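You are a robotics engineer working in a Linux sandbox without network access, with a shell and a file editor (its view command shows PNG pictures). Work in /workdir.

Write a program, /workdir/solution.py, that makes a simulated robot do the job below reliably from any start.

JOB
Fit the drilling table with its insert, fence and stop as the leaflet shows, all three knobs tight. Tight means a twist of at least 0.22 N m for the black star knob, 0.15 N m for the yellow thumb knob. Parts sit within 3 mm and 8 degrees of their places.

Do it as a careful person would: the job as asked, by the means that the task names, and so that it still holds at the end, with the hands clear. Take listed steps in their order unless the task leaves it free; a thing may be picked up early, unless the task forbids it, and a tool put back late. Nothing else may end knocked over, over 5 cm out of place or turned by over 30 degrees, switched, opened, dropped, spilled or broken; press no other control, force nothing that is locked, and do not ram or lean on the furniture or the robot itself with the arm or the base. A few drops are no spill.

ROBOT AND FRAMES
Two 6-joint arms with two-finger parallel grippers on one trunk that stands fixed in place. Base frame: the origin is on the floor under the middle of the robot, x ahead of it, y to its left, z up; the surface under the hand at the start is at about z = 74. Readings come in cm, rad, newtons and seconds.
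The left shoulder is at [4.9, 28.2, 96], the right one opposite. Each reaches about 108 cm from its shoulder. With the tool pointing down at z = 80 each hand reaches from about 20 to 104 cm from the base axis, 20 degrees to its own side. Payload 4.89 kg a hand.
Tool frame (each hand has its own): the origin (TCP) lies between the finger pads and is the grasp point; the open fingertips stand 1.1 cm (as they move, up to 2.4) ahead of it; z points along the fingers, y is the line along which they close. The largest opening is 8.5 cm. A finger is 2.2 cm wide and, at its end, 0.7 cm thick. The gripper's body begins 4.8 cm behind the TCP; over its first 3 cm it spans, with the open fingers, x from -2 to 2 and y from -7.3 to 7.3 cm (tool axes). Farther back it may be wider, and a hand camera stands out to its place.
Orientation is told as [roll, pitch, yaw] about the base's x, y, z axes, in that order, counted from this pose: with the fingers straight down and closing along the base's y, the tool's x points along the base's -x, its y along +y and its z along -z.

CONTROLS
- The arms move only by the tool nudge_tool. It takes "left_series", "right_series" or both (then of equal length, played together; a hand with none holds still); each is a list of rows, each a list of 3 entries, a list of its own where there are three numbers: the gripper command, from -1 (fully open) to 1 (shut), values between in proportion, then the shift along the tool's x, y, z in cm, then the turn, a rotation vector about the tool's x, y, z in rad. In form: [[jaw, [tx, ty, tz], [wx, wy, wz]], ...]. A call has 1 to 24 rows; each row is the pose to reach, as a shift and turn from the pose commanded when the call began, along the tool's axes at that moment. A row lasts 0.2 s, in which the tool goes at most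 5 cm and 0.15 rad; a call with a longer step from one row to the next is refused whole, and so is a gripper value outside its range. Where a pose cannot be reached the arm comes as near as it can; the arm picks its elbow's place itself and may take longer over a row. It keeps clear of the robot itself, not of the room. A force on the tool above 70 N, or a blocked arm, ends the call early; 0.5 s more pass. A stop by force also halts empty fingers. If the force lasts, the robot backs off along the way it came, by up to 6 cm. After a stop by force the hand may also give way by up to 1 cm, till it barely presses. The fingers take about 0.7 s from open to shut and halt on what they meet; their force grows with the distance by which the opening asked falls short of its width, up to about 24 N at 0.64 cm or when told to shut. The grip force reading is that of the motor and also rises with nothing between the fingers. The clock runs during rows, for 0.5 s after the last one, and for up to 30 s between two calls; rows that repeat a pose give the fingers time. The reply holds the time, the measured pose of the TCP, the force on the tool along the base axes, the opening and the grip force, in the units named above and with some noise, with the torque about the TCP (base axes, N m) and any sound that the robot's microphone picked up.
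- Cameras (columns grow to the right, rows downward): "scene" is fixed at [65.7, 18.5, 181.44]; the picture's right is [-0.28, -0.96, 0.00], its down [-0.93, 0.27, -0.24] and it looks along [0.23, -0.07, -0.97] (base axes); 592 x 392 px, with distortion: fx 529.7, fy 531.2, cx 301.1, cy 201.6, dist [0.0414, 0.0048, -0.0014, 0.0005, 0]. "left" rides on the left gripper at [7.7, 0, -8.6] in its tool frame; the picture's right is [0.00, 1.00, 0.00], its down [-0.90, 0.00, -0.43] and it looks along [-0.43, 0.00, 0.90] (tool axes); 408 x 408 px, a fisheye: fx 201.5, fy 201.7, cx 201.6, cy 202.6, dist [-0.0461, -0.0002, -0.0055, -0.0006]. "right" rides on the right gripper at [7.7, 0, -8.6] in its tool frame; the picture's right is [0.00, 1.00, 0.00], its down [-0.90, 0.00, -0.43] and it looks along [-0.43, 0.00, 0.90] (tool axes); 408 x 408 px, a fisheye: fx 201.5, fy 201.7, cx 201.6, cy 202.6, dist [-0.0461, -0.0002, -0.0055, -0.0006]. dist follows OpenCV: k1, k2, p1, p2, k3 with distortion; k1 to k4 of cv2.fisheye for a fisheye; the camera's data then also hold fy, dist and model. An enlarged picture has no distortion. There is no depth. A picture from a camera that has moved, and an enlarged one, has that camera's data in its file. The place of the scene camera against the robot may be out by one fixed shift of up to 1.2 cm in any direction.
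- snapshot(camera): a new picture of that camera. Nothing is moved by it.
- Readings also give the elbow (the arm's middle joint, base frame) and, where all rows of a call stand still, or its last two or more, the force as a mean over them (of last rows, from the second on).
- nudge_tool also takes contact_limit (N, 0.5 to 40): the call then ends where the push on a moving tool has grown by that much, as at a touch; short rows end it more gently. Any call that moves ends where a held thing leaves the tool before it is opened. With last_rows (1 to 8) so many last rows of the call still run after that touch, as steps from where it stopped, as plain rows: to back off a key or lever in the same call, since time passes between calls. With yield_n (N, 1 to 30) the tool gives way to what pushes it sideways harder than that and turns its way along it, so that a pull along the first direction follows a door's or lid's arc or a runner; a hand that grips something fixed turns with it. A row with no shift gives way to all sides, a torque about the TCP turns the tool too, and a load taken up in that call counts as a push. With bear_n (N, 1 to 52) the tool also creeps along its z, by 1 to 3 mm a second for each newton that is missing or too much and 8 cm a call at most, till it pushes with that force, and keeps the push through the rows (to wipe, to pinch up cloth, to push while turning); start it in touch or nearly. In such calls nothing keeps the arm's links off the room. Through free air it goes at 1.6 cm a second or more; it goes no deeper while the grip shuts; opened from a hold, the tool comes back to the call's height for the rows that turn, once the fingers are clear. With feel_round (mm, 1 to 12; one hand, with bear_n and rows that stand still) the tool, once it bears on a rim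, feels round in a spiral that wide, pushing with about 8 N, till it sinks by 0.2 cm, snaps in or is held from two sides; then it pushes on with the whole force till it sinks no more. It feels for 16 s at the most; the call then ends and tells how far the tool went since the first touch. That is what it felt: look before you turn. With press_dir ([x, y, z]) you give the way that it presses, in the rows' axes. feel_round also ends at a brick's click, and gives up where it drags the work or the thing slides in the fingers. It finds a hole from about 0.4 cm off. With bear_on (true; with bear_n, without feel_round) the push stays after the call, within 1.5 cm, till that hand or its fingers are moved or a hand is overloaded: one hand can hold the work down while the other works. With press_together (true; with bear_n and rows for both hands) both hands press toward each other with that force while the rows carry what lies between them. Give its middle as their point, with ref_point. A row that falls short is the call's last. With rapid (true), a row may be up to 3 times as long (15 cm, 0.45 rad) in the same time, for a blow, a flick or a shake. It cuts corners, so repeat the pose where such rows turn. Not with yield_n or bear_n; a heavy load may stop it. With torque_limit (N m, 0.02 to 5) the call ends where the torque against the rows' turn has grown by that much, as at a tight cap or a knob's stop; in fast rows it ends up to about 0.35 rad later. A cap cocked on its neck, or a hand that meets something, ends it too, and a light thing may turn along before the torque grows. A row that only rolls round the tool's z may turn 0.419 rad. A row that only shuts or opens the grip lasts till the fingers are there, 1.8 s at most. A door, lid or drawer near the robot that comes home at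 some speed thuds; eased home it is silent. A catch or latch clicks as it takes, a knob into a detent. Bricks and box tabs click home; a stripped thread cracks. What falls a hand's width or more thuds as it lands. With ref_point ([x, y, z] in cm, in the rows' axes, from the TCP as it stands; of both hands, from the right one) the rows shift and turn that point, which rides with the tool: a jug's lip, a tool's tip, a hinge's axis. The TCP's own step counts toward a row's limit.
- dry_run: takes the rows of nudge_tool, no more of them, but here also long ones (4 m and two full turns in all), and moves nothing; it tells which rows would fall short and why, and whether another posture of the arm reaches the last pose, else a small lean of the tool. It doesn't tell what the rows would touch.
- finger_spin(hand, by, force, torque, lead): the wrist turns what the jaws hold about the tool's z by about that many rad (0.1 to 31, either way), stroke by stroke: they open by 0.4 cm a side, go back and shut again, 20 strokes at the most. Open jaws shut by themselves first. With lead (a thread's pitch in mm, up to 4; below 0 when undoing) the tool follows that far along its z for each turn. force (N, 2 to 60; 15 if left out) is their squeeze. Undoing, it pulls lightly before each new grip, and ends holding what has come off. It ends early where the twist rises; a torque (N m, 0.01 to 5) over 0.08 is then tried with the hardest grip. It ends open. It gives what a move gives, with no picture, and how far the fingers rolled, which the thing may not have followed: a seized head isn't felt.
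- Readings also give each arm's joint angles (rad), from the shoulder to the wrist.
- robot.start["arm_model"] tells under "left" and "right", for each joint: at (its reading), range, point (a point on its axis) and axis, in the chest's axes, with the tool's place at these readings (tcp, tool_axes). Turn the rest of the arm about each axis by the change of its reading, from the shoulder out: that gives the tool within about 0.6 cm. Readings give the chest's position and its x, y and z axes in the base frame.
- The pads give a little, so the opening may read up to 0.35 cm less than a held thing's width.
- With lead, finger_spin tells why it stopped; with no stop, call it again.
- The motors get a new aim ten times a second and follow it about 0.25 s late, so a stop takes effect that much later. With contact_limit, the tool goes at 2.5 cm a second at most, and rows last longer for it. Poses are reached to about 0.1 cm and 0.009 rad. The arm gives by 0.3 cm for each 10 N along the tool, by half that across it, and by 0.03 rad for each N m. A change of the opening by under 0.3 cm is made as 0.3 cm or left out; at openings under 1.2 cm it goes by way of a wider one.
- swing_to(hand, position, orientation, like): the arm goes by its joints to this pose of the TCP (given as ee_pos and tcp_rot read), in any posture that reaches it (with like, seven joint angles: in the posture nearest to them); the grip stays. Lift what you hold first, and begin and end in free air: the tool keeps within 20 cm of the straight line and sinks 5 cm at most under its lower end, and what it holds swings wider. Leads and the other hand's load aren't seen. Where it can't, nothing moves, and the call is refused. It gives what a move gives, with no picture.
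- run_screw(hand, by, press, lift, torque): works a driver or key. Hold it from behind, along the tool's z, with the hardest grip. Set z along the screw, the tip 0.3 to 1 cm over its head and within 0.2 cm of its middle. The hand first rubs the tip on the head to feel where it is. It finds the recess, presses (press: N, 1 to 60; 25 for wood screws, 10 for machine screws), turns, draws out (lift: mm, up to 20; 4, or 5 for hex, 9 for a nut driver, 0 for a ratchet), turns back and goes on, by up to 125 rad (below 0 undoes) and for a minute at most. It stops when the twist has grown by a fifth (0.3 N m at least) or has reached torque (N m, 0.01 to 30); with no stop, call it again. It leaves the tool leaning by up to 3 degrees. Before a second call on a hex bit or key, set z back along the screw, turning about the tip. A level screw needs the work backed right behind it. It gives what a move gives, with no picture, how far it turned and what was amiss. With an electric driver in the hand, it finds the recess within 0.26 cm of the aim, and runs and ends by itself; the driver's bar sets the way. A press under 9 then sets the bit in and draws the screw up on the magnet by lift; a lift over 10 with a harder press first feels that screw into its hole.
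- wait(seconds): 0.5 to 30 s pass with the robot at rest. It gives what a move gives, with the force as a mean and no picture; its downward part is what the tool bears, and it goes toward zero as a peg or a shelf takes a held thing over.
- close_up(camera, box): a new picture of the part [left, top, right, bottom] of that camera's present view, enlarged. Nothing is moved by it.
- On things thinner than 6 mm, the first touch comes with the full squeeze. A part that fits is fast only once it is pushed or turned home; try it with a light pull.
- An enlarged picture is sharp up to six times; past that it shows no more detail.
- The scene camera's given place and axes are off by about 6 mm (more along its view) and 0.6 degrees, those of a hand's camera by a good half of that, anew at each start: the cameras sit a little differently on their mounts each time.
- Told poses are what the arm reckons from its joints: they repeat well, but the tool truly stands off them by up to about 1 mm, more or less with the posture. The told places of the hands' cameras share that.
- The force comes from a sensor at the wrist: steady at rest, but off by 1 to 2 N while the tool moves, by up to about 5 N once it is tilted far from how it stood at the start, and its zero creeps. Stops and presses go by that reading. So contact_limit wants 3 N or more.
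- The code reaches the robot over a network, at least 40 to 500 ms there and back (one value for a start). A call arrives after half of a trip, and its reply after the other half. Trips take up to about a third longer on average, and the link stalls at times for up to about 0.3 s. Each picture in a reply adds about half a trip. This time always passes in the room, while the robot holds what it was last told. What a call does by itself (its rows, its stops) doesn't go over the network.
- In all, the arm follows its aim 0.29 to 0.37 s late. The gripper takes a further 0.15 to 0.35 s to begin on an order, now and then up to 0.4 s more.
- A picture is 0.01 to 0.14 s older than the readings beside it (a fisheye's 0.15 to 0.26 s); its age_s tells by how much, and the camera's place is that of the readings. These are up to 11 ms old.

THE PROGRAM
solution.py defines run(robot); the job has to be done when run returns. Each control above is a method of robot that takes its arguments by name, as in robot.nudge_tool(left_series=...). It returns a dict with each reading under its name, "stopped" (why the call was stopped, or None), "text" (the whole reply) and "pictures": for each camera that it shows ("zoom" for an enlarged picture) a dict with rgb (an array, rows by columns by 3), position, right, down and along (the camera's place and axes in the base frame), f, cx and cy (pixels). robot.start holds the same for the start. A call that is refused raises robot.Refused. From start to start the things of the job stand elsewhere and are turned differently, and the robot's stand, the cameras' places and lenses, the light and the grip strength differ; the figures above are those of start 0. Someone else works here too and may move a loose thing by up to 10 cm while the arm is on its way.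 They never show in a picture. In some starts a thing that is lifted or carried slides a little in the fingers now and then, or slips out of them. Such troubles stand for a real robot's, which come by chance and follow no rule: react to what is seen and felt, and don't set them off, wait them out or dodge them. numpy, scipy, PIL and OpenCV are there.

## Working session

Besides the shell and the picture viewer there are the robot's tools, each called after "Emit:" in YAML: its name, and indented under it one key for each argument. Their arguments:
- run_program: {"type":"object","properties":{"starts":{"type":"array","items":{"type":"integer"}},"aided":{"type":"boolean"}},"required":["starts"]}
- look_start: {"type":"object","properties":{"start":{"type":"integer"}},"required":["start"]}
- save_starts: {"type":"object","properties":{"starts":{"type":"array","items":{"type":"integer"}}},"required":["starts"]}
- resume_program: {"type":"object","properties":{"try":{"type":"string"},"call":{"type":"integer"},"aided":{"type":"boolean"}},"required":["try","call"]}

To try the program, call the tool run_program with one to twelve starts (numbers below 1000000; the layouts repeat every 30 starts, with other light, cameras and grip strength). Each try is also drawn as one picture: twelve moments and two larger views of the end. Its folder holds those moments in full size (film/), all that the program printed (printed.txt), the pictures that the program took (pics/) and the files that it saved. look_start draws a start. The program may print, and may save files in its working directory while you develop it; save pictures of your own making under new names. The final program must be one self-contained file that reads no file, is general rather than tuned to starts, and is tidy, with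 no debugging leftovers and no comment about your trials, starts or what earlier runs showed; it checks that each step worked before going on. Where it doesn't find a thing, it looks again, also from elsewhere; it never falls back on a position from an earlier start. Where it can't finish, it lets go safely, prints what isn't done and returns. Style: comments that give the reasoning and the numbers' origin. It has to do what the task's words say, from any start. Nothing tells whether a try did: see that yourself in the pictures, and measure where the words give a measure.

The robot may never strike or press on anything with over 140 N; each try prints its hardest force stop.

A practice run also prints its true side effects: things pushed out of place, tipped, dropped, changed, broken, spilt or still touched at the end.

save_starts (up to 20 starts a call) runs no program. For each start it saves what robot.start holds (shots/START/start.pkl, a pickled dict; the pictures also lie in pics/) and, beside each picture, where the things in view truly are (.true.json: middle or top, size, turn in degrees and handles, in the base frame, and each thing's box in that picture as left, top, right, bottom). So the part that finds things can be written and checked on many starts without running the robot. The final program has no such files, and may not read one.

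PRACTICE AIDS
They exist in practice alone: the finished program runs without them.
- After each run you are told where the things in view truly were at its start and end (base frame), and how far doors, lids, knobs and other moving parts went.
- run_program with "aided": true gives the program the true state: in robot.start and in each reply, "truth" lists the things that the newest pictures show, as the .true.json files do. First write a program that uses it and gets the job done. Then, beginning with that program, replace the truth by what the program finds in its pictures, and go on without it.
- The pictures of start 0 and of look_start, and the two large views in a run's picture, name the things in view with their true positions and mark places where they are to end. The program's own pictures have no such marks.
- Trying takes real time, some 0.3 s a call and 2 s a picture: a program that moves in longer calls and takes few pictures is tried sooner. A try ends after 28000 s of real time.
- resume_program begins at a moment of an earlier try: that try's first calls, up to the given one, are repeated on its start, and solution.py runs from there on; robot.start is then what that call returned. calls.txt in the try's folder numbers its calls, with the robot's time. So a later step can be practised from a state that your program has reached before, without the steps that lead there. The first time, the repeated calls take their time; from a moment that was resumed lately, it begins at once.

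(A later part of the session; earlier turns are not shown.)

```bash
cd /workdir && cat src/c_vision.py
```

```text
# ----------------------------------------------------------------------------------- vision

def log_colour(rgb):
    """Redness, yellowness and brightness as logarithms, so that shade hardly changes a hue."""
    c = np.log(np.asarray(rgb, np.float32) + 8)
    return np.stack([c[..., 0] - c[..., 1], c[..., 1] - c[..., 2], c[..., 1]], -1)


# Colours are taken against the grey bench as the same camera sees it. Lit faces read (red,
# yellow): table 0.1, 0.05; insert 0.3, 0.3; fence 0.45, 0.3; stop 0.7, 0.25; thumb knob 0.1, 0.45;
# the pocket's floor 0.25, 0.15; the blue boards -0.15, -0.15. Shaded faces read up to twice that. A
# hand's camera sees things lit from the front: there a black knob is only 0.3 to 1.3 darker than
# the bench, shadows up to 0.4.
COLOURS = {
    'pale': lambda r, y, v, lit: (v > 0.1 - 0.3 * lit) & (r > -0.02) & (r < 0.25),
    'brown': lambda r, y, v, lit: (r > 0.17) & (r < 0.6) & (y > 0.21) & (y > 0.6 * r),
    'wood': lambda r, y, v, lit: (r > 0.16) & (r < 0.9) & (y > 0.35 * r),
    'red': lambda r, y, v, lit: (r > 0.42) & (y < 0.55 * r),
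    'yellow': lambda r, y, v, lit: (y > 0.22) & (r < 0.5 * y),
    'blue': lambda r, y, v, lit: (r + y < -0.17) & (r < -0.06),
    'black': lambda r, y, v, lit: (np.clip(2.5 * (0.25 * lit - 0.35 - v), 0, 1)
                                   * (abs(r) < 0.14) * (y < 0.06) * (r + y > -0.25)),
    'steel': lambda r, y, v, lit: (v > -0.7) & (abs(r) < 0.16) & (abs(y) < 0.2),
}
WOODS = {'brown', 'wood', 'red'}               # in shade, these can be taken for one another


class Camera:
    """What is learnt about a camera: how it truly sits on its mount, and its tint."""

    def __init__(self, name):
        self.name, self.mount, self.grey = name, np.eye(4), np.zeros(3)


class View:
    """An enlarged (pinhole) picture; for a hand's camera, with the tool's pose and opening."""

    def __init__(self, picture, camera, tool=None, gap=None):
        self.camera, self.tool, self.gap = camera, tool, gap
        axes = np.array([picture['right'], picture['down'], picture['along']]).T
        self.told = pose(picture['position'], Rotation.from_matrix(axes).as_matrix())
        self.f, self.centre = picture['f'], np.array([picture['cx'], picture['cy']])
        self.image = cv2.GaussianBlur(picture['rgb'].astype(np.float32), (0, 0), 0.8)
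        self.size, self.masks = np.array(self.image.shape[1::-1]), {}

    @property
    def frame(self):
        return self.told @ self.camera.mount

    def project(self, points):
        q = apply(inverse(self.frame), points)
        return self.f * q[..., :2] / np.maximum(q[..., 2:], 1e-3) + self.centre

    def on_plane(self, pixels, z):
        """Where the sight lines through the pixels meet the height z."""
        frame = self.frame
        rays = np.insert((np.asarray(pixels) - self.centre) / self.f, 2, 1, axis=-1) @ frame[:3, :3].T
        return frame[:3, 3] + rays * (z - frame[2, 3]) / np.minimum(rays[..., 2:], -1e-3)

    def scale(self, point):
        """Pixels to the cm at a point."""
        return self.f / max(apply(inverse(self.frame), point)[2], 1.0)

    def mask(self, colour):
        if colour not in self.masks:
            tints = np.moveaxis(log_colour(self.image) - self.camera.grey, -1, 0)
            self.masks[colour] = np.float32(COLOURS[colour](*tints, self.tool is not None))
        return self.masks[colour]

    def tint_at(self, points):
        x, y = self.project(points[self.shows(points)]).round().astype(int).T
        return log_colour(self.image[y, x])

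    def shows(self, points, others=(), margin=0.08):
        """Which points are in the picture, hidden neither by the gripper nor by others."""
        pixels, eye = self.project(points), self.frame[:3, 3]
        seen = ((pixels > 3) & (pixels < self.size - 4)).all(1)
        for shape, T in others:
            seen &= ~shape.hides(apply(inverse(T), points), apply(inverse(T), eye), -margin)
        if self.tool is not None:
            local, eye = apply(inverse(self.tool), points), apply(inverse(self.tool), eye)
            for box in gripper_boxes(self.gap)[:-2]:
                seen &= ~behind_box(local, eye, *box, -margin)
        return seen

    def edges_of(self, shape, T, others=(), anywhere=False):
        """The model's edge points in view: in space, in the picture, and their normals there."""
        points, directions = shape.seen_from(apply(inverse(T), self.frame[:3, 3]))
        points, ahead = apply(T, points), apply(T, points + 0.01 * directions)
        seen = self.shows(points, others) | anywhere
        pixels = self.project(points[seen])
        along = unit(self.project(ahead[seen]) - pixels)
        return points[seen], pixels, along[:, ::-1] * (1, -1)

    def nearest_edges(self, pixels, normals, reach):
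        """How far along each normal the likeliest edge lies, and whether there is one."""
        steps = np.arange(-reach - 0.5, reach + 0.51, 0.5)
        probes = pixels[:, None] + steps[:, None] * normals[:, None]
        aside = normals[:, None, ::-1] * (1, -1)
        profile = sum(cv2.remap(self.image, (probes + k * aside).astype(np.float32), None,
                                cv2.INTER_CUBIC, borderMode=cv2.BORDER_REPLICATE)
                      for k in (-1.5, 0, 1.5)) / 3
        slope, steps = norm(profile[:, 2:] - profile[:, :-2], axis=2), steps[1:-1]
        before, here, after = slope[:, :-2], slope[:, 1:-1], slope[:, 2:]
        # Grain makes slopes up to about 3 grey levels a pixel; above 25 an edge is beyond doubt.
        peaks = np.where((here >= before) & (here >= after) & (here > 4), np.minimum(here, 25), 0)
        best = (peaks * np.exp(-(steps[1:-1] / reach) ** 2)).argmax(1)
        a, b, c, peak = (m[np.arange(len(best)), best] for m in (before, here, after, peaks))
        return steps[1:-1][best] + 0.25 * (a - c) / np.minimum(a - 2 * b + c, -1e-6), peak > 0


# How far a fit may stray from its first guess: x, y, z, then the turns about these axes.
LEVEL = (1, 1, 1e-3, 1e-4, 1e-4, 0.3)          # upright, at a known height
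UPRIGHT = (1, 1, 1, 1e-4, 1e-4, 0.3)
FREE = (1, 1, 1, 0.3, 0.3, 0.3)
NUDGED = (0.02, 0.02, 0.02, 1e-4, 1e-4, 1e-4)
FOUND, SURE = 0.74, 0.85                       # true fits match 0.8 to 1, false ones up to 0.7
MOUNT_DOUBT = (0.4, 0.4, 0.6, 0.007, 0.007, 0.007)      # as the cameras' data sheet gives it


def refine(shape, T, views, doubt=LEVEL, reach=0.3, others=(), axes=np.eye(3), calibrate=False):
    """Move the pose until the model's edges lie on the pictures' (robust least squares, with a
    search that narrows from reach cm to two pixels). The doubt counts along the given axes. With
    calibrate, the camera's mount is solved for too. Returns the pose and the share of the edges
    in view that were matched."""
    frames = block_diag(axes, axes, np.eye(6))
    stiffness = frames / np.r_[doubt, MOUNT_DOUBT if calibrate else [1e-6] * 6] ** 2 @ frames.T
    if not shape.period:
        stiffness[3:6, 3:6] += 1e8 * np.outer(T[:3, 2], T[:3, 2])
    moved, camera, matched = np.zeros(12), views[0].camera, []
    for share in (1, 1, 0.6, 0.6, 0.35, 0.2, 0.1, 0.1):
        normal, gradient, matched = stiffness.copy(), -stiffness @ moved, []
        pivot = apply(T, shape.middle)
        for view in views:
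            points, pixels, normals = view.edges_of(shape, T, others)
            if len(points) < 4:
                continue
            scale = view.scale(pivot)
            span = max(2.5, share * reach * scale, 0.05 * scale)
            offsets, found = view.nearest_edges(pixels, normals, span)
            matched.append(found & (abs(offsets) < 0.8 + 0.025 * scale))
            q = apply(inverse(view.frame), points)
            in_camera = view.f / q[:, 2:] * np.c_[normals, -(normals * q[:, :2]).sum(1) / q[:, 2]]
            in_base = in_camera @ view.frame[:3, :3].T
            J = np.c_[in_base, np.cross(points - pivot, in_base), -in_camera, -np.cross(q, in_camera)]
            # Neighbouring points err together, so each counts as no better than two pixels.
            weights = found / (1 + (offsets / (0.3 * span)) ** 2) / 2.0 ** 2
            normal += J.T @ (weights[:, None] * J)
            gradient += J.T @ (weights * offsets)
        step = np.linalg.solve(normal, gradient)
        moved += step
        T = pose(pivot + step[:3], turn(step[3:6])) @ pose(-pivot) @ T
        if calibrate:
            camera.mount = camera.mount @ pose(step[6:9], turn(step[9:]))
    matched = np.concatenate(matched) if matched else []
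    return T, np.sum(matched) / max(len(matched), 30)


def colour_share(shape, T, view, others=()):
    """The share of the thing's outline in the picture that has its colour."""
    core = apply(T, shape.core)
    x, y = view.project(core[view.shows(core, others)]).round().astype(int).T
    return view.mask(shape.colour)[y, x].sum() / max(len(x), 8)


class Matcher:
    """Coarse search for a shape in a view, shrunk so that the shape is about 70 pixels across."""

    BINS = 8

    def __init__(self, shape, view, near):
        self.shape, self.view = shape, view
        self.shrink = min(1.0, 35 / (view.scale(near) * min(shape.radius, 8)))
        small = cv2.resize(view.image, None, fx=self.shrink, fy=self.shrink, interpolation=cv2.INTER_AREA)
        dx, dy = (cv2.Sobel(small, cv2.CV_32F, k, 1 - k, scale=1 / 8) for k in (1, 0))
        whole = np.sqrt((dx ** 2 + dy ** 2).sum(2))
        self.layers = []
        for a in np.arange(self.BINS) * np.pi / self.BINS:
            slope = norm(dx * np.cos(a) + dy * np.sin(a), axis=2)
            edge = np.minimum(whole / 12, 1) * (slope / (whole + 1e-3)) ** 4
            self.layers.append(cv2.GaussianBlur(edge.astype(np.float32), (0, 0), 0.9))
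        self.layers.append(cv2.resize(view.mask(shape.colour), small.shape[1::-1], interpolation=cv2.INTER_AREA))

    def bins(self, normals):
        return np.round(np.arctan2(normals[:, 1], normals[:, 0]) / np.pi * self.BINS).astype(int) % self.BINS

    def slide(self, T, reach, others=()):
        """The best score of the pose moved level by up to reach cm, and that moved pose."""
        shape, view = self.shape, self.view
        _, pixels, normals = view.edges_of(shape, T, others)
        core = apply(T, shape.core)
        core = view.project(core[view.shows(core, others)])
        if len(pixels) < 15 or len(core) < 4:
            return 0.0, T
        every = 1 + len(pixels) // 120
        pixels, normals = pixels[::every], normals[::every]
        middle = apply(T, shape.middle)
        n = int(reach * view.scale(middle) * self.shrink) + 1
        scores = []
        for spots, layers in ((pixels, self.bins(normals)), (core, [self.BINS] * len(core))):
            scores.append(sum(cv2.getRectSubPix(self.layers[k], (2 * n + 1,) * 2, tuple(spot))
                              for spot, k in zip((spots + 0.5) * self.shrink - 0.5, layers)) / len(spots))
        score = scores[0] * (0.3 + scores[1])
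        best = np.array(np.unravel_index(score.argmax(), score.shape))[::-1]
        there = view.on_plane(view.project(middle) + (best - n) / self.shrink, middle[2])
        return score.max(), shifted(T, there - middle)


def search(shape, view, guesses, reach, others=(), doubt=LEVEL, axes=np.eye(3)):
    """The best pose within reach of any of the guesses, and its worth from 0 to 1."""
    matcher = Matcher(shape, view, guesses[0][:3, 3])
    ranked = sorted((matcher.slide(T, reach, others) for T in guesses), key=lambda r: -r[0])
    results = []
    for _, T in ranked[:3]:
        T = matcher.slide(T, 0.3 * reach, others)[1]     # the perspective has changed with the place
        T, matched = refine(shape, T, [view], doubt, 0.12 * min(shape.radius, 6), others, axes)
        results.append((T, matched * min(1.0, 0.4 + 1.5 * colour_share(shape, T, view, others))))
    return max(results, key=lambda r: r[1])


def turned_about(shape, T, spread=np.pi):
    """The pose turned about the upright through the shape's middle, by up to spread each way."""
    if not shape.period:
        return [T]
    spread = min(spread, shape.period / 2 if tilt_of(T) < 0.1 else np.pi)
    step = 0.07 if shape.large else 0.17
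    middle = apply(T, shape.middle)
    angles = np.linspace(-spread, spread, 2 * int(np.ceil(spread / step)) + 1)
    return [flat(*middle, a) @ pose(-middle) @ T for a in angles]


def alike(shape, others):
    return [(s, T) for s, T in others + [(RULER, T) for s, T in others if s is TABLE]
            if s.colour == shape.colour or {s.colour, shape.colour} <= WOODS]


def likely_places(shape, view, z, allowed, others, count):
    """Places at height z, best first with their promise, where the view has a patch of the shape's
    colour and size, or a washer's ring. Left out: where allowed says no, and things of like colour."""
    middle = view.on_plane(view.size / 2, z)
    across = shape.radius * view.scale(middle)
    grid = np.dstack(np.meshgrid(*map(np.arange, view.size)))
    bench, grid = view.on_plane(grid[::2, ::2], BENCH_Z), view.on_plane(grid, z)
    free = view.shows(bench.reshape(-1, 3), alike(shape, others), 0.25).reshape(bench.shape[:2])
    free = cv2.resize(free.astype(np.uint8), tuple(view.size))
    if shape is WASHER:
        matcher = Matcher(shape, view, middle)
        _, pixels, normals = view.edges_of(shape, pose(middle), anywhere=True)
        density = sum(cv2.getRectSubPix(matcher.layers[k], matcher.layers[k].shape[::-1], tuple(spot))
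                      for spot, k in zip(pixels * matcher.shrink - 0.5, matcher.bins(normals)))
        density = cv2.resize(density / len(pixels), tuple(view.size)) * free
    else:
        mask = cv2.morphologyEx(view.mask(shape.colour) * free, cv2.MORPH_CLOSE,
                                np.ones((int(0.5 * across) + 1,) * 2))   # fills a knob's cap
        density = cv2.GaussianBlur(mask, (0, 0), 0.3 * across) - cv2.blur(mask, (int(2.5 * across),) * 2)
    density = np.float32(density * allowed(grid))
    places = []
    while len(places) < count and density.max() > 0.1:
        y, x = np.unravel_index(density.argmax(), density.shape)
        places.append((density[y, x], grid[y, x]))
        cv2.circle(density, (int(x), int(y)), int(0.7 * across) + 1, 0, -1)
    return places


def is_another(shape, T, others):
    """Whether what was found is mostly some other thing of like colour, such as its twin, or is sunk
    in the table: the empty pocket has the insert's outline."""
    points, core = apply(T, shape.points), apply(T, shape.core)
    sunk = any(np.mean(box_distance(apply(inverse(P), points), *TABLE_BOX) < 0.2) > 0.95
               for s, P in others if s is TABLE)
    return sunk or any(np.mean(s.distance(apply(inverse(P), core)) < 0.15) > 0.35 for s, P in alike(shape, others))


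def find(shape, views, allowed, others, rest):
    """The pose of a thing anywhere in these views, at the height and tilt of rest, or None."""
    middle = apply(rest, shape.middle)
    places = [(promise, place, view) for view in views
              for promise, place in likely_places(shape, view, middle[2], allowed, others, 6)]
    best, best_worth = None, FOUND
    for _, place, view in sorted(places, key=lambda p: -p[0])[:10]:
        T, worth = search(shape, view, turned_about(shape, shifted(rest, place - middle)), 0.5 * shape.radius, others)
        log('      find', shape.name, fmt(T), 'worth %.2f' % worth)
        in_view = view.shows(apply(T, shape.points)).mean() > 0.6      # any straight edge fits a sliver
        if worth > best_worth and in_view and allowed(apply(T, shape.middle)) and not is_another(shape, T, others):
            best, best_worth = T, worth
        if best_worth > SURE:
            break
    return best


def crossing(views, points):
    """The point nearest to the sight lines from each view to its point."""
    across = [np.eye(3) - np.outer(*[unit(p - view.frame[:3, 3])] * 2) for view, p in zip(views, points)]
    return np.linalg.solve(sum(across) + 1e-3 * np.eye(3),
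                           sum(A @ p for A, p in zip(across, points)) + 1e-3 * np.mean(points, axis=0))


def can_rest(shape, T, others):
    """Not if the pose floats, or reaches well into the bench or another thing. The margins allow for
    things that only the scene camera has placed."""
    if shape is WASHER and abs(T[2, 2]) < 0.65:  # it does not stay on its rim, though any edge looks so
        return False
    points = apply(T, shape.points[::4])
    gap = min([points[:, 2].min() - BENCH_Z] + [s.distance(apply(inverse(P), points)).min() for s, P in others
                                                if norm((P - T)[:3, 3]) < s.radius + shape.radius + 6])
    return -0.8 < gap < 1.3


def ways_up(shape):
    """Rotations in eighths of a half turn, which take in the ways that the parts come to rest: flat
    on a face, or on two edges at 63 to 69 degrees. A large thing is at most propped on something."""
    tilts, headings = (np.arange(4) * 0.11, 90) if shape.large else (np.arange(9) * np.pi / 8, 24)
    for tilt in tilts:
        count = 1 if np.sin(tilt) < 0.01 else 8 if np.sin(tilt) < 0.5 else 16
        spins = turns(max(1, round(count * shape.period / (2 * np.pi)))) * shape.period / (2 * np.pi)
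        for spin, heading in product(spins, turns(headings)):
            yield Rotation.from_euler('ZYZ', (heading, tilt, spin)).as_matrix()


def find_tumbled(shape, views, middle, others):
    """The pose of a thing near middle that may lie any way up, and its worth. Turns from all over
    are tried in one view; the best are varied ever less, and placed by all views together."""
    matchers, random = [Matcher(shape, view, middle) for view in views], np.random.default_rng(0)
    reach = 0.4 * shape.radius + 0.5

    def varied(T, spread):
        rotation = turn(random.normal(0, spread * min(1.0, 4 / shape.radius), 3))
        return pose(apply(T, shape.middle), rotation @ T[:3, :3]) @ pose(-shape.middle)

    def sighted(T):
        scores, poses = zip(*(matcher.slide(T, reach, others) for matcher in matchers))
        there = crossing(views, [apply(P, shape.middle) for P in poses])
        T = shifted(T, there - apply(T, shape.middle))
        return sum(scores) * (1 if can_rest(shape, T, others) else 0.5), T

    def polished(T):
        for narrowed in (0.5, 0.2):
            T, matched = refine(shape, T, views, FREE, narrowed, others)
        colour = np.mean([colour_share(shape, T, view, others) for view in views])
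        possible = can_rest(shape, T, others) and not is_another(shape, T, others)
        return matched * min(1.0, 0.4 + 1.5 * colour) * possible, T

    def best(count, scored):
        return [T for _, T in sorted(scored, key=lambda s: -s[0])[:count]]

    guesses = [pose(middle, R) @ pose(-shape.middle) for R in ways_up(shape)]
    guesses = best(10, map(sighted, best(120, (matchers[0].slide(T, reach) for T in guesses))))
    for spread in (0.15, 0.07):
        guesses = best(6, map(sighted, guesses + [varied(T, spread) for T in guesses * 8]))
    worth, T = max(map(polished, guesses), key=lambda fit: fit[0])
    for _ in range(40):                          # tilted another way, a thing can have much the same outline
        if 0.45 < worth < SURE:
            worth, T = max((worth, T), polished(varied(T, 0.3)), key=lambda fit: fit[0])
    return T, worth


def find_boards(view, allowed, others):
    """The boards that the parts come on. Their edges hardly stand out from the bench, so each is
    first taken as the rectangle round a large blue patch."""
    count, labels = cv2.connectedComponents(view.mask(BOARD.colour).astype(np.uint8))
    for label in range(1, count):
        points = view.on_plane(np.argwhere(labels == label)[:, ::-1], BENCH_Z + BOARD_THICKNESS)
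        if len(points) > 200 and allowed(points.mean(0)):
            middle, sides, degrees = cv2.minAreaRect(points[:, :2].astype(np.float32))
            if max(sides) > 22 and min(sides) > 8:
                yaw = wrap(np.radians(degrees + 90 * (sides[0] > sides[1])), np.pi)
                yield refine(BOARD, flat(*middle, points[0, 2], yaw), [view], LEVEL, 1.5, others)[0]
```

```bash
cd /workdir && cat src/d_hand.py src/e_grips.py
```

```text
# ------------------------------------------------------------------------------------ hands

class Failed(Exception):
    """The job cannot be finished."""


class Retry(Exception):
    """Something was not as expected: look again and repeat the step."""


DOWN = np.diag([-1.0, 1.0, -1.0])
OPEN, SHUT = 8.5, 0.0


def tool_pose(position, yaw=0.0, lean=0.0):
    """Fingers down and closing along y at yaw 0; lean points them away from the camera's side."""
    return pose(position, turn((0, 0, yaw)) @ DOWN @ turn((0, -lean, 0)))


def tool_yaw(T):
    return np.arctan2(-T[0, 1], T[1, 1])


def between(A, B, step=4.0, angle=0.13):
    """Poses from A (left out) to B, within a row's limits of 5 cm and 0.15 rad. The turn about the
    upright goes the way that the wrist can: never through a yaw of 180 degrees."""
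    shift, yaw = B[:3, 3] - A[:3, 3], tool_yaw(B) - tool_yaw(A)
    rest = rotvec(A[:3, :3].T @ turn((0, 0, -yaw)) @ B[:3, :3])
    n = int(max(1, np.ceil(norm(shift) / step), np.ceil((abs(yaw) + norm(rest)) / angle)))
    return [pose(A[:3, 3] + s * shift, turn((0, 0, s * yaw)) @ A[:3, :3] @ turn(s * rest))
            for s in np.arange(1, n + 1) / n]


class Hand:
    def __init__(self, robot, name):
        self.robot, self.name, self.side = robot, name, 1 if name == 'left' else -1
        self.camera, self.opening = Camera(name), OPEN
        self.load, self.held, self.width = None, None, None     # a part, its pose in the tool, its width
        self.read(robot.start)
        self.aim = self.tool                      # rows count from the pose commanded last
        self.pivot = np.array(robot.start['arm_model'][name]['point'][0])
        self.lens = robot.start['pictures'][name]
        self.eye = inverse(self.tool) @ View(self.lens, self.camera).told

    def read(self, reply):
        angles = reply[self.name + '_tcp_rot']
        self.tool = pose(reply[self.name + '_ee_pos'], Rotation.from_euler('xyz', angles).as_matrix() @ DOWN)
        self.gap, self.force = reply[self.name + '_finger_gap'], np.array(reply[self.name + '_force'])
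        self.stopped, self.reply = reply['stopped'], reply

    def rows(self, poses):
        jaw = float(1 - self.opening / 4.25)
        steps = [inverse(self.aim) @ T for T in poses]
        return {self.name + '_series': [[jaw, D[:3, 3].tolist(), rotvec(D[:3, :3]).tolist()] for D in steps]}

    def play(self, poses, **options):
        """Run through the poses; returns whether it got to the end without a stop."""
        for first in range(0, len(poses), 22):
            part = poses[first:first + 22]
            self.read(self.robot.nudge_tool(**self.rows(part), **options))
            miss = inverse(part[-1]) @ self.tool
            miss = np.r_[miss[:3, 3], rotvec(miss[:3, :3])]
            # A free move lands within 0.1 cm and 0.009 rad of its aim, so the reading corrects
            # the aim kept here only in part; after anything else the reading is all there is.
            landed = not self.stopped and norm(miss[:3]) < 0.2 and norm(miss[3:]) < 0.015
            self.aim = part[-1] @ pose(0.3 * miss[:3], turn(0.3 * miss[3:])) if landed else self.tool
            log('    %s t=%.1f' % (self.name, self.reply['t']), np.round(self.tool[:3, 3], 2), 'F', self.force, 'gap', self.gap, (self.stopped or '')[:70], options or '')
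            self.check_load()
            if self.stopped:
                return False
        return True

    def check_load(self):
        part = self.load
        if part is None:
            return
        part.pose = self.tool @ self.held
        if 'left the tool' in (self.stopped or '') or self.gap < self.width - 0.8:
            self.load, part.lost = None, True
            raise Retry('the %s slipped out of the fingers' % part.shape.name)

    def go(self, *targets, step=4.0, still=0, **options):
        """Straight moves through the targets, then as many rows at rest as still says."""
        poses = []
        for A, B in zip((self.aim,) + targets, targets):
            poses += between(A, B, step)
        return self.play(poses + poses[-1:] * still, **options)

    def rise(self, by, **options):
        return self.go(shifted(self.aim, by * UP), **options)

    def feel_to(self, T):
        """Move by short rows, so that a touch ends the move gently; returns whether it touched."""
        return not self.go(T, step=0.15, contact_limit=4)

    def press_down(self, force, **options):
        self.play([self.aim] * 4, bear_n=force, press_dir=(-self.aim[2, :3]).tolist(), **options)

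    def grip(self, opening):
        self.opening = float(np.clip(opening, SHUT, OPEN))
        self.play([self.aim] * 3)

    def release(self, by):
        self.load = None
        self.grip(self.gap + by)

    def spin(self, torque, pitch):
        self.read(self.robot.finger_spin(hand=self.name, by=31, force=15, torque=torque, lead=pitch))
        self.aim, self.opening = self.tool, self.gap
        log('  spin t=%.0f' % self.reply['t'], np.round(self.tool[:3, 3], 2), self.reply['fingers rolled'], self.reply['strokes'], self.stopped)

    def try_twist(self, enough):
        """Grip hard and wind up in small steps; returns the twist that was borne, in N m."""
        def twist():
            return self.reply[self.name + '_ft_torque'][2]

        self.play([self.aim] * 3)
        idle = twist()
        self.grip(SHUT)
        for _ in range(15):
            self.play([self.aim @ flat(0, 0, 0, 0.02)] * 3)
            log('  twist %.2f idle %.2f' % (twist(), idle), '%.3f' % tool_yaw(self.tool))
            if twist() - idle > enough:
                break
        return twist() - idle

    def reaches(self, T):
        """With 1.5 cm to spare: at full stretch the arm moves badly."""
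        outward = unit((T[:3, 3] - self.pivot) * (1, 1, 0))
        poses = [shifted(T, 1.5 * outward + z * UP) for z in (3, 0)]
        return 'every row is in reach' in self.robot.dry_run(**self.rows(poses))['text']

    def settle_at(self, T, tolerance=0.025):
        """The joints stick, so a move lands up to 0.07 cm off and small corrections are swallowed.
        Step up and towards the robot and come back, until the level error and the yaw are small."""
        self.go(T)
        for attempt in range(8):
            miss = inverse(T) @ self.tool
            off, askew = norm((self.tool - T)[:2, 3]), abs(rotvec(miss[:3, :3])[2])
            if off < tolerance * (1 + attempt / 6) and askew < 0.003 * (1 + attempt / 6):
                return
            a = wrap(1.9 * attempt, np.pi)
            aside = shifted(T, (-0.3 * np.cos(a), 0.3 * np.sin(a), 0.3))
            self.go(aside @ pose(rotation=turn((0, 0, 0.04 * (askew > 0.003)))), T)

    def look(self, point, radius):
        """An enlarged picture of what lies within radius of the point."""
        q = apply(inverse(self.tool @ self.eye), point)
        angle = np.arccos(unit(q)[2])
        f, k1 = self.lens['f'], self.lens['dist'][0]
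        middle = (self.lens['cx'], self.lens['cy']) + f * angle * (1 + k1 * angle ** 2) * unit(q[:2])
        half = np.clip(f * np.arctan(radius / norm(q)), 30, 140)
        size = np.array(self.lens['rgb'].shape[1::-1])
        middle = np.clip(middle, half, size - half)
        box = np.r_[middle - half, middle + half].astype(int).tolist()
        picture = self.robot.close_up(camera=self.name, box=box)['pictures']['zoom']
        # The camera's told place and the tool's have different offsets; moves go by the tool's.
        picture = dict(picture, position=(self.tool @ self.eye)[:3, 3])
        return View(picture, self.camera, self.tool, self.gap)

    def viewpoint(self, point, distance, yaw, lean=0.0):
        """The tool pose from which the camera has the point straight ahead."""
        T = tool_pose((0, 0, 0), yaw, lean)
        return shifted(T, point - apply(T @ self.eye, (0, 0, distance)))


# -------------------------------------------------------------------------- grips and fits

class Grip:
    """Pads on two faces, width apart, about a point of the part; yaw and roll are the tool's in the
    part's frame. The fingertips go depth past the point, or spare less if they meet something first."""

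    def __init__(self, point, yaw, width, depth, spare=0.8, play=1.0, roll=0.0):
        self.frame = pose(point, turn((roll, 0, 0))) @ tool_pose((0, 0, 0), yaw)
        self.width, self.opening, self.depth, self.spare = width, width + play, depth, spare

    def tool(self, T, lean):
        ahead = self.depth - fingertip_reach(self.width)
        return T @ self.frame @ pose(rotation=turn((0, -lean, 0))) @ pose((0, 0, ahead))


def way_up(G):
    """The fingers come and go between the planes of the two faces, as near to upright as may be."""
    return unit(UP - G[2, 1] * G[:3, 1])


def knob_grips(knob, across_flats, across_lobes):
    """On the rim of the head: with the pads' ends or, if it lies on its head, with their corners."""
    head = (knob.neck + knob.height) / 2
    return [Grip((0, 0, z), yaw, (across_flats, across_lobes)[k % 2], 0.9, 0.5)
            for z in (head, head - 1.15) for k, yaw in enumerate(turns(12))
            ] + endwise((0, 0, knob.height / 2), knob.height)


def endwise(point, length):
    """Grips on the top and the bottom of a part that lies on its side."""
    return [Grip(point, 0, length, 0.8, 0.5, roll=roll) for roll in (np.pi / 2, -np.pi / 2)]


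# Grips to fit a part with. They are as deep as its place allows, since it may slide in the fingers.
# The insert is best taken along the pocket's notches; across them, its lower half must stay free.
FITTING_GRIPS = {
    INSERT: [Grip((0, 0, 0.8), yaw, 5.0, 0.55, 0.5, 0.7) for yaw in turns(2, np.pi / 2)]
            + [Grip((0, 0, 1.0), yaw, 5.0, 0.35, 0.2, 0.7) for yaw in turns(2)],
    FENCE: [Grip((0, 0, 3.0), yaw, 1.8, 1.2, play=1.2) for yaw in turns(2, np.pi / 2)],
    WASHER: [Grip((0, 0, 0.15), yaw, 2.4, 0.65) for yaw in turns(8)],
    STAR: [Grip((0, 0, 3.45), yaw, 3.8, 1.6) for yaw in turns(6)],
    THUMB: [Grip((0, 0, 2.2), yaw, 2.75, 1.4) for yaw in turns(6)],
    STOP: [Grip((-2.4, 0, 4.2), 0, 3.4, 1.0)],
}
# Grips for a part that has fallen over or is hemmed in, to stand it on a free bit of the bench.
RESCUE_GRIPS = {
    INSERT: [Grip(turn((0, 0, yaw)) @ (along, 0, 0.9), yaw, 5.0, 0.5, 0.4, 0.7)
             for along in (0, 1.4, -1.4, 2.1, -2.1) for yaw in turns(4)],
    FENCE: [Grip((0, y, 3.4), yaw, 1.8, 1.0, 0.6) for y in (0, -3) for yaw in turns(2, np.pi / 2)],
    WASHER: [Grip((0, 0, 0.15), yaw, 2.4, 0.65, play=0.6) for yaw in turns(24)],
    STAR: knob_grips(STAR, 3.8, 4.1), THUMB: knob_grips(THUMB, 2.75, 2.95),
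    STOP: [Grip((-2.2, 0, z), yaw, 3.4, 0.9, 0.5) for z in (3.2, 4.2, 1.8) for yaw in turns(2)]
          + [Grip((-1.13, 0, 4.5), yaw, 4.45, 0.9, 0.5) for yaw in turns(2, np.pi / 2)]
          + endwise((-2.1, 0, STOP_HEIGHT / 2), STOP_HEIGHT),
}

# entry: how far above its place a part meets the stud or the pocket. slack: how far above it the
# part may be let go, where the fingers cannot follow. yaw, lean: the tool's liked turn and most
# lean. standoff: the stop's block comes down this far in front of the wall, whose edge would catch it.
Fit = namedtuple('Fit', 'entry slack yaw lean standoff', defaults=(0.0, 0.3, 0.0))
FITS = {
    INSERT: Fit(INSERT_HEIGHT, 0.9, np.pi / 2, 0.0),
    FENCE: Fit(STUD_HEIGHT, 0.3, np.pi / 2, 0.0),
    WASHER: Fit(STUD_HEIGHT - FOOT_HEIGHT, 0.9),
    STAR: Fit(0.5, 0.22),
    STOP: Fit(PIN_HEIGHT - FENCE_HEIGHT, 0.3, standoff=0.6),
    THUMB: Fit(0.4, 0.2),
}
# travel: from where a knob rests on the thread's start to its seat. pitch: mm, M8 and M6.
# tight: what the job asks, in N m. torque: what is applied, well above that and short of stripping.
Thread = namedtuple('Thread', 'travel pitch tight torque')
THREADS = {STAR: Thread(0.7, 1.25, 0.22, 0.44), THUMB: Thread(0.6, 1.0, 0.15, 0.33)}
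```

```bash
cd /workdir && sed -n 1,360p src/f_job.py
```

```text
# -------------------------------------------------------------------------------------- job

BOARD_Z, TABLE_Z = BENCH_Z + BOARD_THICKNESS, BENCH_Z + TABLE_THICKNESS
WORK_X = 65.0          # with the table's middle here, either hand reaches every stud upright
TABLE_Y = 8.0          # about the middle of the bench, which is 120 cm wide
HIGHEST_Z = TABLE_Z + PIN_HEIGHT + 2.5                 # of a part's middle
BARE_BENCH = np.array([62.0, 0.0, BENCH_Z])
MOST_YAW = 2.4         # of the tool: the wrist has to be able to turn on from there


def on_bench(points):
    """The part of the bench between its front edge and the leaflet that the arms can get to."""
    return (points[..., 0] > 49.5) & (points[..., 0] < 106) & (abs(points[..., 1] - TABLE_Y) < 56)


class Part:
    def __init__(self, shape, T):
        self.shape, self.pose = shape, T
        self.base = None         # what it is fitted to, and moves with
        self.lost = False
        self.failed_grips = []   # where it lies now

    @property
    def middle(self):
        return apply(self.pose, self.shape.middle)

    @property
    def extremes(self):
        return apply(self.pose, self.shape.extremes)


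class Bench:
    """Knows where everything is, finds it again, and moves the hands about without touching it."""

    def __init__(self, robot):
        self.robot, self.scene, self.parts = robot, Camera('scene'), []
        self.left, self.right = self.hands = Hand(robot, 'left'), Hand(robot, 'right')
        self.measured = {}       # which hand has measured a part since anything was last touched

    def others(self, part):
        return [(p.shape, p.pose) for p in self.parts if p is not part and not p.lost]

    def update(self, part, T):
        log('  update', part.shape.name, fmt(T), 'by', np.round((T - part.pose)[:3, 3], 3))
        for p in self.parts:
            if p.base is part:
                self.update(p, T @ inverse(part.pose) @ p.pose)
        part.pose = T

    # ---------------------------------------------------------------------------- moving

    def skyline(self, a, b, margin, load=None):
        """The top of the tallest thing within margin of the level line from a to b."""
        points = np.vstack([p.extremes for p in self.parts if p is not load] + [(*a[:2], BOARD_Z)])
        offsets, way = points[:, :2] - a[:2], (b - a)[:2]
        share = np.clip(offsets @ way / (way @ way + 1e-6), 0, 1)
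        return points[norm(offsets - share[:, None] * way, axis=1) < margin, 2].max()

    def clearance(self, T, opening, part):
        """The least distance from the hand at T to the bench and to all things but the part."""
        boxes, points = gripper_boxes(opening), apply(T, gripper_points(opening))
        gaps = [points[:, 2].min() - BENCH_Z]
        for shape, P in self.others(part):
            if gaps[0] > 0 and norm((P - T)[:3, 3]) < shape.radius + 30:
                local = apply(inverse(T) @ P, shape.extremes)
                gaps.append(shape.distance(apply(inverse(P), points)).min())
                gaps += [box_distance(local, *box).min() for box in boxes]
        return min(gaps)

    def room_round(self, points, part):
        """The least distance from the points to things, other than the part, that stand above their foot."""
        points = points[points[:, 2] > points[:, 2].min() + 0.15]
        return min(shape.distance(apply(inverse(P), points)).min() for shape, P in self.others(part)
                   if apply(P, shape.extremes)[:, 2].max() > points[:, 2].min())

    def travel(self, hand, T):
        """Across and down to T, rising as the way demands: hand and load stay 1.5 cm clear of
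        everything known, and no higher, so that a load has not far to fall."""
        body = gripper_points(hand.opening)
        if hand.load:
            body = np.vstack([body, apply(hand.held, hand.load.shape.extremes)])
        path = [hand.aim] + between(hand.aim, T, 3.0, 0.11)
        below = max(-(body @ P[2, :3]).min() for P in path)
        lean = max(np.sqrt(1 - min(P[2, 2] ** 2, 1)) for P in path)
        margin = (4 + hand.load.shape.radius if hand.load else 12) + 20 * max(lean - 0.3, 0)
        way, height = [], -np.inf
        for A, B in zip(path, path[1:] + [T]):
            height = max(height, self.skyline(A[:3, 3], B[:3, 3], margin, hand.load) + below + 1.5)
            least = min(hand.aim[2, 3], T[2, 3]) if hand.load else A[2, 3]
            way.append(shifted(A, (max(height, least) - A[2, 3]) * UP))
        if way[-1][2, 3] > T[2, 3] + 0.5:        # down among things, which may have been moved
            arrived = hand.go(*way) and hand.go(T, step=0.5, still=2, contact_limit=7)
        else:
            arrived = hand.go(*way, T, still=2)
        if not arrived:
            raise Retry('the %s hand was stopped on its way' % hand.name)

    def park(self, hand):
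        """Beside the robot, out of the other arm's way and the scene camera's view."""
        T = tool_pose((52, 48 * hand.side, 102))
        if norm((hand.aim - T)[:3, 3]) > 1:
            hand.go(shifted(hand.aim, max(0, 94 - hand.aim[2, 3]) * UP), T)

    def use(self, hand):
        self.park(self.right if hand is self.left else self.left)
        return hand

    def hand_for(self, point):
        return self.use(self.left if point[1] > 3 else self.right)

    # --------------------------------------------------------------------------- looking

    def learn_grey(self, view):
        """The camera's tint, from the bare front part of the bench."""
        grid = BARE_BENCH + [(x, y, 0) for x in range(-10, 11, 2) for y in range(-30, 31, 2)]
        view.camera.grey = np.median(view.tint_at(grid), axis=0)
        log('grey', view.camera.name, view.camera.grey)

    def scene_view(self, corner=(0, 0), share=1.0):
        size = np.array(self.robot.start['pictures']['scene']['rgb'].shape[1::-1])
        box = np.r_[corner * size, np.add(corner, share) * size].astype(int).tolist()
        return View(self.robot.close_up(camera='scene', box=box)['pictures']['zoom'], self.scene)

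    def overviews(self, first=None):
        """Sets of views of the whole bench: the scene camera's, whole and in overlapping tiles
        enlarged 2.4 times; then, for as long as more are wanted, the hands' from place to place."""
        for hand in self.hands:
            self.park(hand)
        corners = product((0, 0.29, 0.58), repeat=2)
        yield [self.scene_view()] + [self.scene_view(corner, 0.42) for corner in corners]
        points = [np.array([x, y, BOARD_Z]) for y in (42, 12, -18, -40) for x in (90, 64)]
        if first is not None:
            yield [self.view_of(self.hand_for(first), first, 30, yaw, 16) for yaw in (0.8, -0.8)]
            points.sort(key=lambda point: norm(point - first))
        for point in points:
            yield [self.view_of(self.hand_for(point), point, 36, 0, 24)]

    def view_of(self, hand, point, distance, yaw, radius, lean=0.0):
        """Move so that the camera faces the point, fingertips clear of what is there, and look."""
        for more in (0, 0.15, 0.3, 0.45):
            T = hand.viewpoint(point, distance, yaw, lean + more)
            short = self.skyline(T[:3, 3], T[:3, 3], 8) + 4.0 - T[2, 3]
            T = hand.viewpoint(point, distance + 1.3 * max(short, 0), yaw, lean + more)
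            if hand.reaches(T):
                break
        self.travel(hand, T)
        return hand.look(point, radius)

    def survey(self, wanted):
        """Find the wanted things, each standing upright at about its given height."""
        for hand in self.hands:
            self.learn_grey(self.view_of(self.use(hand), BARE_BENCH + (0, 10 * hand.side, 0), 36, 0, 14))
            self.park(hand)
        whole = self.scene_view()
        self.learn_grey(whole)
        found = [None] * len(wanted)
        for views in self.overviews():
            for k, (shape, z) in enumerate(wanted):
                if found[k] is None:
                    suited = views[:1] if shape.large else views[1:] or views
                    T = find(shape, suited, on_bench, self.others(None), flat(0, 0, z))
                    if T is not None:
                        log('survey', shape.name, fmt(T))
                        found[k] = Part(shape, T)
                        self.parts.append(found[k])
            if all(found):
                break
        else:
            raise Failed('the %s was not found' % wanted[found.index(None)][0].name)
        for T in find_boards(whole, on_bench, self.others(None)):
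            risers = [flat(*p.pose[:3, 3], yaw_of(T)) for p in found if p.shape is WASHER and norm((p.pose - T)[:2, 3]) < 16]
            self.parts += [Part(BOARD, T)] + [Part(RISER, R) for R in risers]
        return found

    def calibrate(self, hand, table):
        """Find how the hand's camera sits: the table must come out the same from every side."""
        self.use(hand).grip(OPEN)
        if table.lost:
            self.seek(table)
        middle, others = apply(table.pose, (-1, 0, 0)), self.others(table)
        views = [self.view_of(hand, middle, 25, yaw, 17, lean)
                 for yaw, lean in ((-1.5, 0), (-0.7, 0.3), (0, 0), (0.7, -0.3), (1.5, 0))]
        hand.camera.mount = np.eye(4)
        T = search(TABLE, views[2], turned_about(TABLE, table.pose, 0.07), 3, others)[0]
        for reach in (1.0, 0.5, 0.2):
            T, matched = refine(TABLE, T, views, LEVEL, reach, others, calibrate=True)
        log('calib', hand.name, fmt(T), matched, np.round(hand.camera.mount[:3, 3], 2), np.round(rotvec(hand.camera.mount[:3, :3]), 4))
        if matched < 0.85:
            hand.camera.mount, table.lost = np.eye(4), True
            raise Retry('the table does not look the same from all sides')
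        self.update(table, T)
        self.measured[table] = hand

    def correct_scene(self, error):
        """The scene camera is out by up to 2.5 cm, and by much the same everywhere: move it, and all
        that only it has placed. A larger error means that the table was moved instead."""
        if norm(error) < 3:
            self.scene.mount = pose(error @ View(self.robot.start['pictures']['scene'], self.scene).told[:3, :3])
            for part in self.parts:
                if part not in self.measured:
                    part.pose = shifted(part.pose, error)

    def measure(self, hand, part, least):
        """Look at a part from two sides; returns whether at least that share of its edges is there."""
        shape, others, views, T = part.shape, self.others(part), [], part.pose
        doubt = LEVEL if shape is TABLE or part.base else UPRIGHT
        for yaw, room in ((0.45, 3.5), (-0.45, 1.5)):
            views.append(self.view_of(hand, apply(T, shape.middle), 16 + 0.65 * shape.radius, yaw, shape.radius + room))
            T, worth = search(shape, views[-1], turned_about(shape, T, 0.1), room - 0.5, others, doubt)
            log('  measure', shape.name, fmt(T), 'worth %.2f' % worth)
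            if worth < least - 0.15:
                return False
        for reach in (0.5, 0.15):
            T, matched = refine(shape, T, views, doubt, reach, others)
        if doubt is UPRIGHT:                     # it may have come to rest aslant
            aslant, better = refine(shape, refine(shape, T, views, FREE, 0.5, others)[0], views, FREE, 0.15, others)
            log('  aslant', fmt(aslant), 'matched %.2f' % better)
            if tilt_of(aslant) * shape.radius > 0.2 and better >= matched + (0 if tilt_of(T) else 0.06):
                T = aslant
        # The arm's told pose is out by up to 0.1 cm, so each view may have the part that much aside.
        matched = np.mean([refine(shape, T, [view], NUDGED, 0.15, others)[1] for view in views])
        log('  measure', shape.name, fmt(T), 'matched %.2f' % matched)
        if matched > least:
            self.update(part, T)
            self.measured[part] = hand
        return matched > least

    def make_out(self, part, place):
        """Look at a place from three sides for the part, any way up; returns its worth and pose."""
        shape, others, hand, first = part.shape, self.others(part), self.hand_for(place), place
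        views, sightings, room = [], [], shape.radius + 4.5
        for yaw in (0, 0.9, -0.9):               # its height is not known until the sight lines cross
            views.append(self.view_of(hand, place, 19 + 0.65 * shape.radius, yaw, room))
            near = likely_places(shape, views[-1], place[2], lambda p: norm(p - place, axis=-1) < room, others, 3)
            near.sort(key=lambda found: 0.03 * norm(found[1] - place) - found[0])
            sightings.append(near[0][1] if near else place)
            place = np.clip(crossing(views, sightings), first - room, first + room)
            place[2] = np.clip(crossing(views, sightings)[2], BENCH_Z + 0.5 * shape.middle[2], HIGHEST_Z)
        T, worth = find_tumbled(shape, views, place, others)
        log('  make out', shape.name, fmt(T), np.round(apply(T, shape.middle), 2), 'from', np.round(first, 1), np.round(place, 1), 'worth %.2f' % worth)
        if shape is TABLE:
            return worth, flat(*T[:2, 3], TABLE_Z, yaw_of(T))
        # Of the poses that look the same, keep the one nearest to how the part stood.
        flips = [np.eye(3)] + [turn((np.pi, 0, 0))] * (shape in (INSERT, WASHER))
        spins = turns(round(2 * np.pi / (shape.period or 2 * np.pi)))
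        same = [T @ pose(shape.middle, turn((0, 0, a)) @ R) @ pose(-shape.middle) for R in flips for a in spins]
        T = max(same, key=lambda P: 9 * P[2, 2] + np.trace(P[:3, :3].T @ part.pose[:3, :3]))
        if tilt_of(T) < 0.05:                    # within what three views can tell
            T = flat(*apply(T, shape.middle), yaw_of(T)) @ pose(-shape.middle)
        return worth, T

    def seek(self, part):
        """Find a part that is not where it was: in each overview, the three likeliest new places are
        looked at closely. A doubtful find counts only once the part's last place has been seen too."""
        shape, last, tried = part.shape, np.r_[part.middle[:2], TABLE_Z], []
        best, best_worth = None, 0.55
        for hand in self.hands:
            hand.grip(OPEN)
        for number, views in enumerate(self.overviews(last)):
            places = [found for view in views
                      for found in likely_places(shape, view, TABLE_Z, on_bench, self.others(part), 4)]
            places.sort(key=lambda found: 0.005 * norm(found[1] - last) - found[0])
            log('  seek', shape.name, [(round(float(p), 2), np.round(q, 0)[:2].tolist()) for p, q in places[:8]])
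            enough = len(tried) + 3
            for promise, place in places:
                fresh = all(norm(place - p) > 2 for p in tried)
                if fresh and promise > 0.2 and len(tried) < enough and best_worth <= SURE:
                    tried.append(place)
                    worth, T = self.make_out(part, place)
                    if worth > best_worth:
                        best, best_worth = T, worth
            if best_worth > (0.7 if number else SURE):
                break
        if best is None:
            raise Failed('the %s was not found again' % shape.name)
        self.update(part, best)
        part.lost = False
        if tilt_of(best) > 0.45:                 # good enough to stand it up by
            self.measured[part] = self.hand_for(part.middle)

    def locate(self, part, hand=None):
        """Measure a part with the given hand, or else the nearer one; returns that hand. Each time
        that a search leads back to the part, a poorer match will do."""
        for least in (0.7, 0.6, 0.5):
            if part.lost:
                self.seek(part)
            chosen = self.use(hand) if hand else self.hand_for(part.middle)
            if self.measured.get(part) is chosen or self.measure(chosen, part, least):
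                return chosen
            part.lost = True
        raise Retry('the %s cannot be made out' % part.shape.name)


class Handling(Bench):
    """Picks parts up and puts them down."""

    def can_grip(self, hand, part, grip, lean, room):
        G = grip.tool(part.pose, lean)
        return (abs(tool_yaw(G)) < MOST_YAW and G[2, 2] < -0.38 and grip not in part.failed_grips
                and self.clearance(shifted(G, grip.spare * way_up(G)), grip.opening, part) > room and hand.reaches(G))

    def fitting_grip(self, hand, part):
        """The grip and lean that need the least turning, are clear of other things and in reach."""
        fit = FITS[part.shape]
        ways = [(grip, lean) for grip in FITTING_GRIPS[part.shape] for lean in np.arange(0, fit.lean + 0.01, 0.1)]
        ways.sort(key=lambda way: abs(wrap(tool_yaw(way[0].tool(part.pose, 0)) - fit.yaw)) + 2 * way[1])
        if tilt_of(part.pose) < 0.45:
            for room in (0.25, 0.1):
                for grip, lean in ways:
                    if self.can_grip(hand, part, grip, lean, room):
                        return grip, lean
        return None

    def rescue_grip(self, hand, part):
        """A grip and lean, and how the part is then to rest: upright if the hand can lean far enough
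        about the closing line (1.15 rad away from its camera, 0.7 towards it), else a quarter turn
        nearer to that, else merely elsewhere."""
        ways = []
        for (rank, grip), lean in product(enumerate(RESCUE_GRIPS[part.shape]), np.arange(-3.1, 3.15, 0.1)):
            G = grip.tool(part.pose, lean)
            first, roll = np.arctan2(-G[2, 0], -G[2, 2]), np.arcsin(np.clip(G[2, 1], -1, 1))
            for angle in turns(4):
                last, rest = wrap(lean - angle), DOWN @ turn((0, angle, 0)) @ grip.frame[:3, :3].T
                if -1.15 < min(first, last) and max(first, last) < 0.7 and abs(roll) < 0.8:
                    strain = first ** 2 + last ** 2 + 4 * roll ** 2 + 0.05 * abs(tool_yaw(G))
                    ways.append((4 * (1 - rest[2, 2]) + strain + 0.01 * rank, grip, lean, rest))
        for room, (cost, grip, lean, rest) in product((0.25, 0.05), sorted(ways, key=lambda way: way[0])):
            if self.can_grip(hand, part, grip, lean, room):
                log('rescue', part.shape.name, 'cost %.2f lean %.2f' % (cost, lean), RESCUE_GRIPS[part.shape].index(grip), 'to tilt %.2f' % tilt_of(rest))
                return grip, lean, rest
        return None

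    def drag(self, hand, part):
        """Bear on a part that cannot be gripped with the shut fingertips, and drag it 4 cm to where it
        has most room."""
        points, ways = part.extremes, []
        top = points[points[:, 2] > points[:, 2].max() - 0.25].mean(0) + fingertip_reach(SHUT) * UP
        for angle in turns(16):
            ahead = turn((0, 0, angle))[:, 0]
            if on_bench(part.middle + 9 * ahead):
                room = sum(min(self.room_round(points + way * ahead, part), 4) for way in (1, 2, 3, 4))
                ways += [(room - 0.5 * ahead[0] - lead, tool_pose(top + lead * ahead, yaw), 4 * ahead)
                         for lead in (0, 0.7) for yaw in (0, 0.8, -0.8, 1.6, -1.6)]
        for _, T, way in sorted(ways, key=lambda way: -way[0]):
            if all(self.clearance(P, SHUT, part) > 0.1 and hand.reaches(P) for P in (T, shifted(T, way))):
                break
        else:
            part.lost = True                     # it may have been made out wrongly
            raise Retry('there is no way to get at the %s' % part.shape.name)
        log('drag', part.shape.name, np.round(T[:3, 3], 1), np.round(way, 1))
        self.measured.clear()
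        part.lost, part.failed_grips = True, []
        hand.grip(SHUT)
        self.travel(hand, shifted(T, UP))
        if hand.feel_to(shifted(T, -0.7 * UP)):
            hand.go(shifted(hand.aim, way), step=0.3, bear_n=5)
        hand.rise(6)
```

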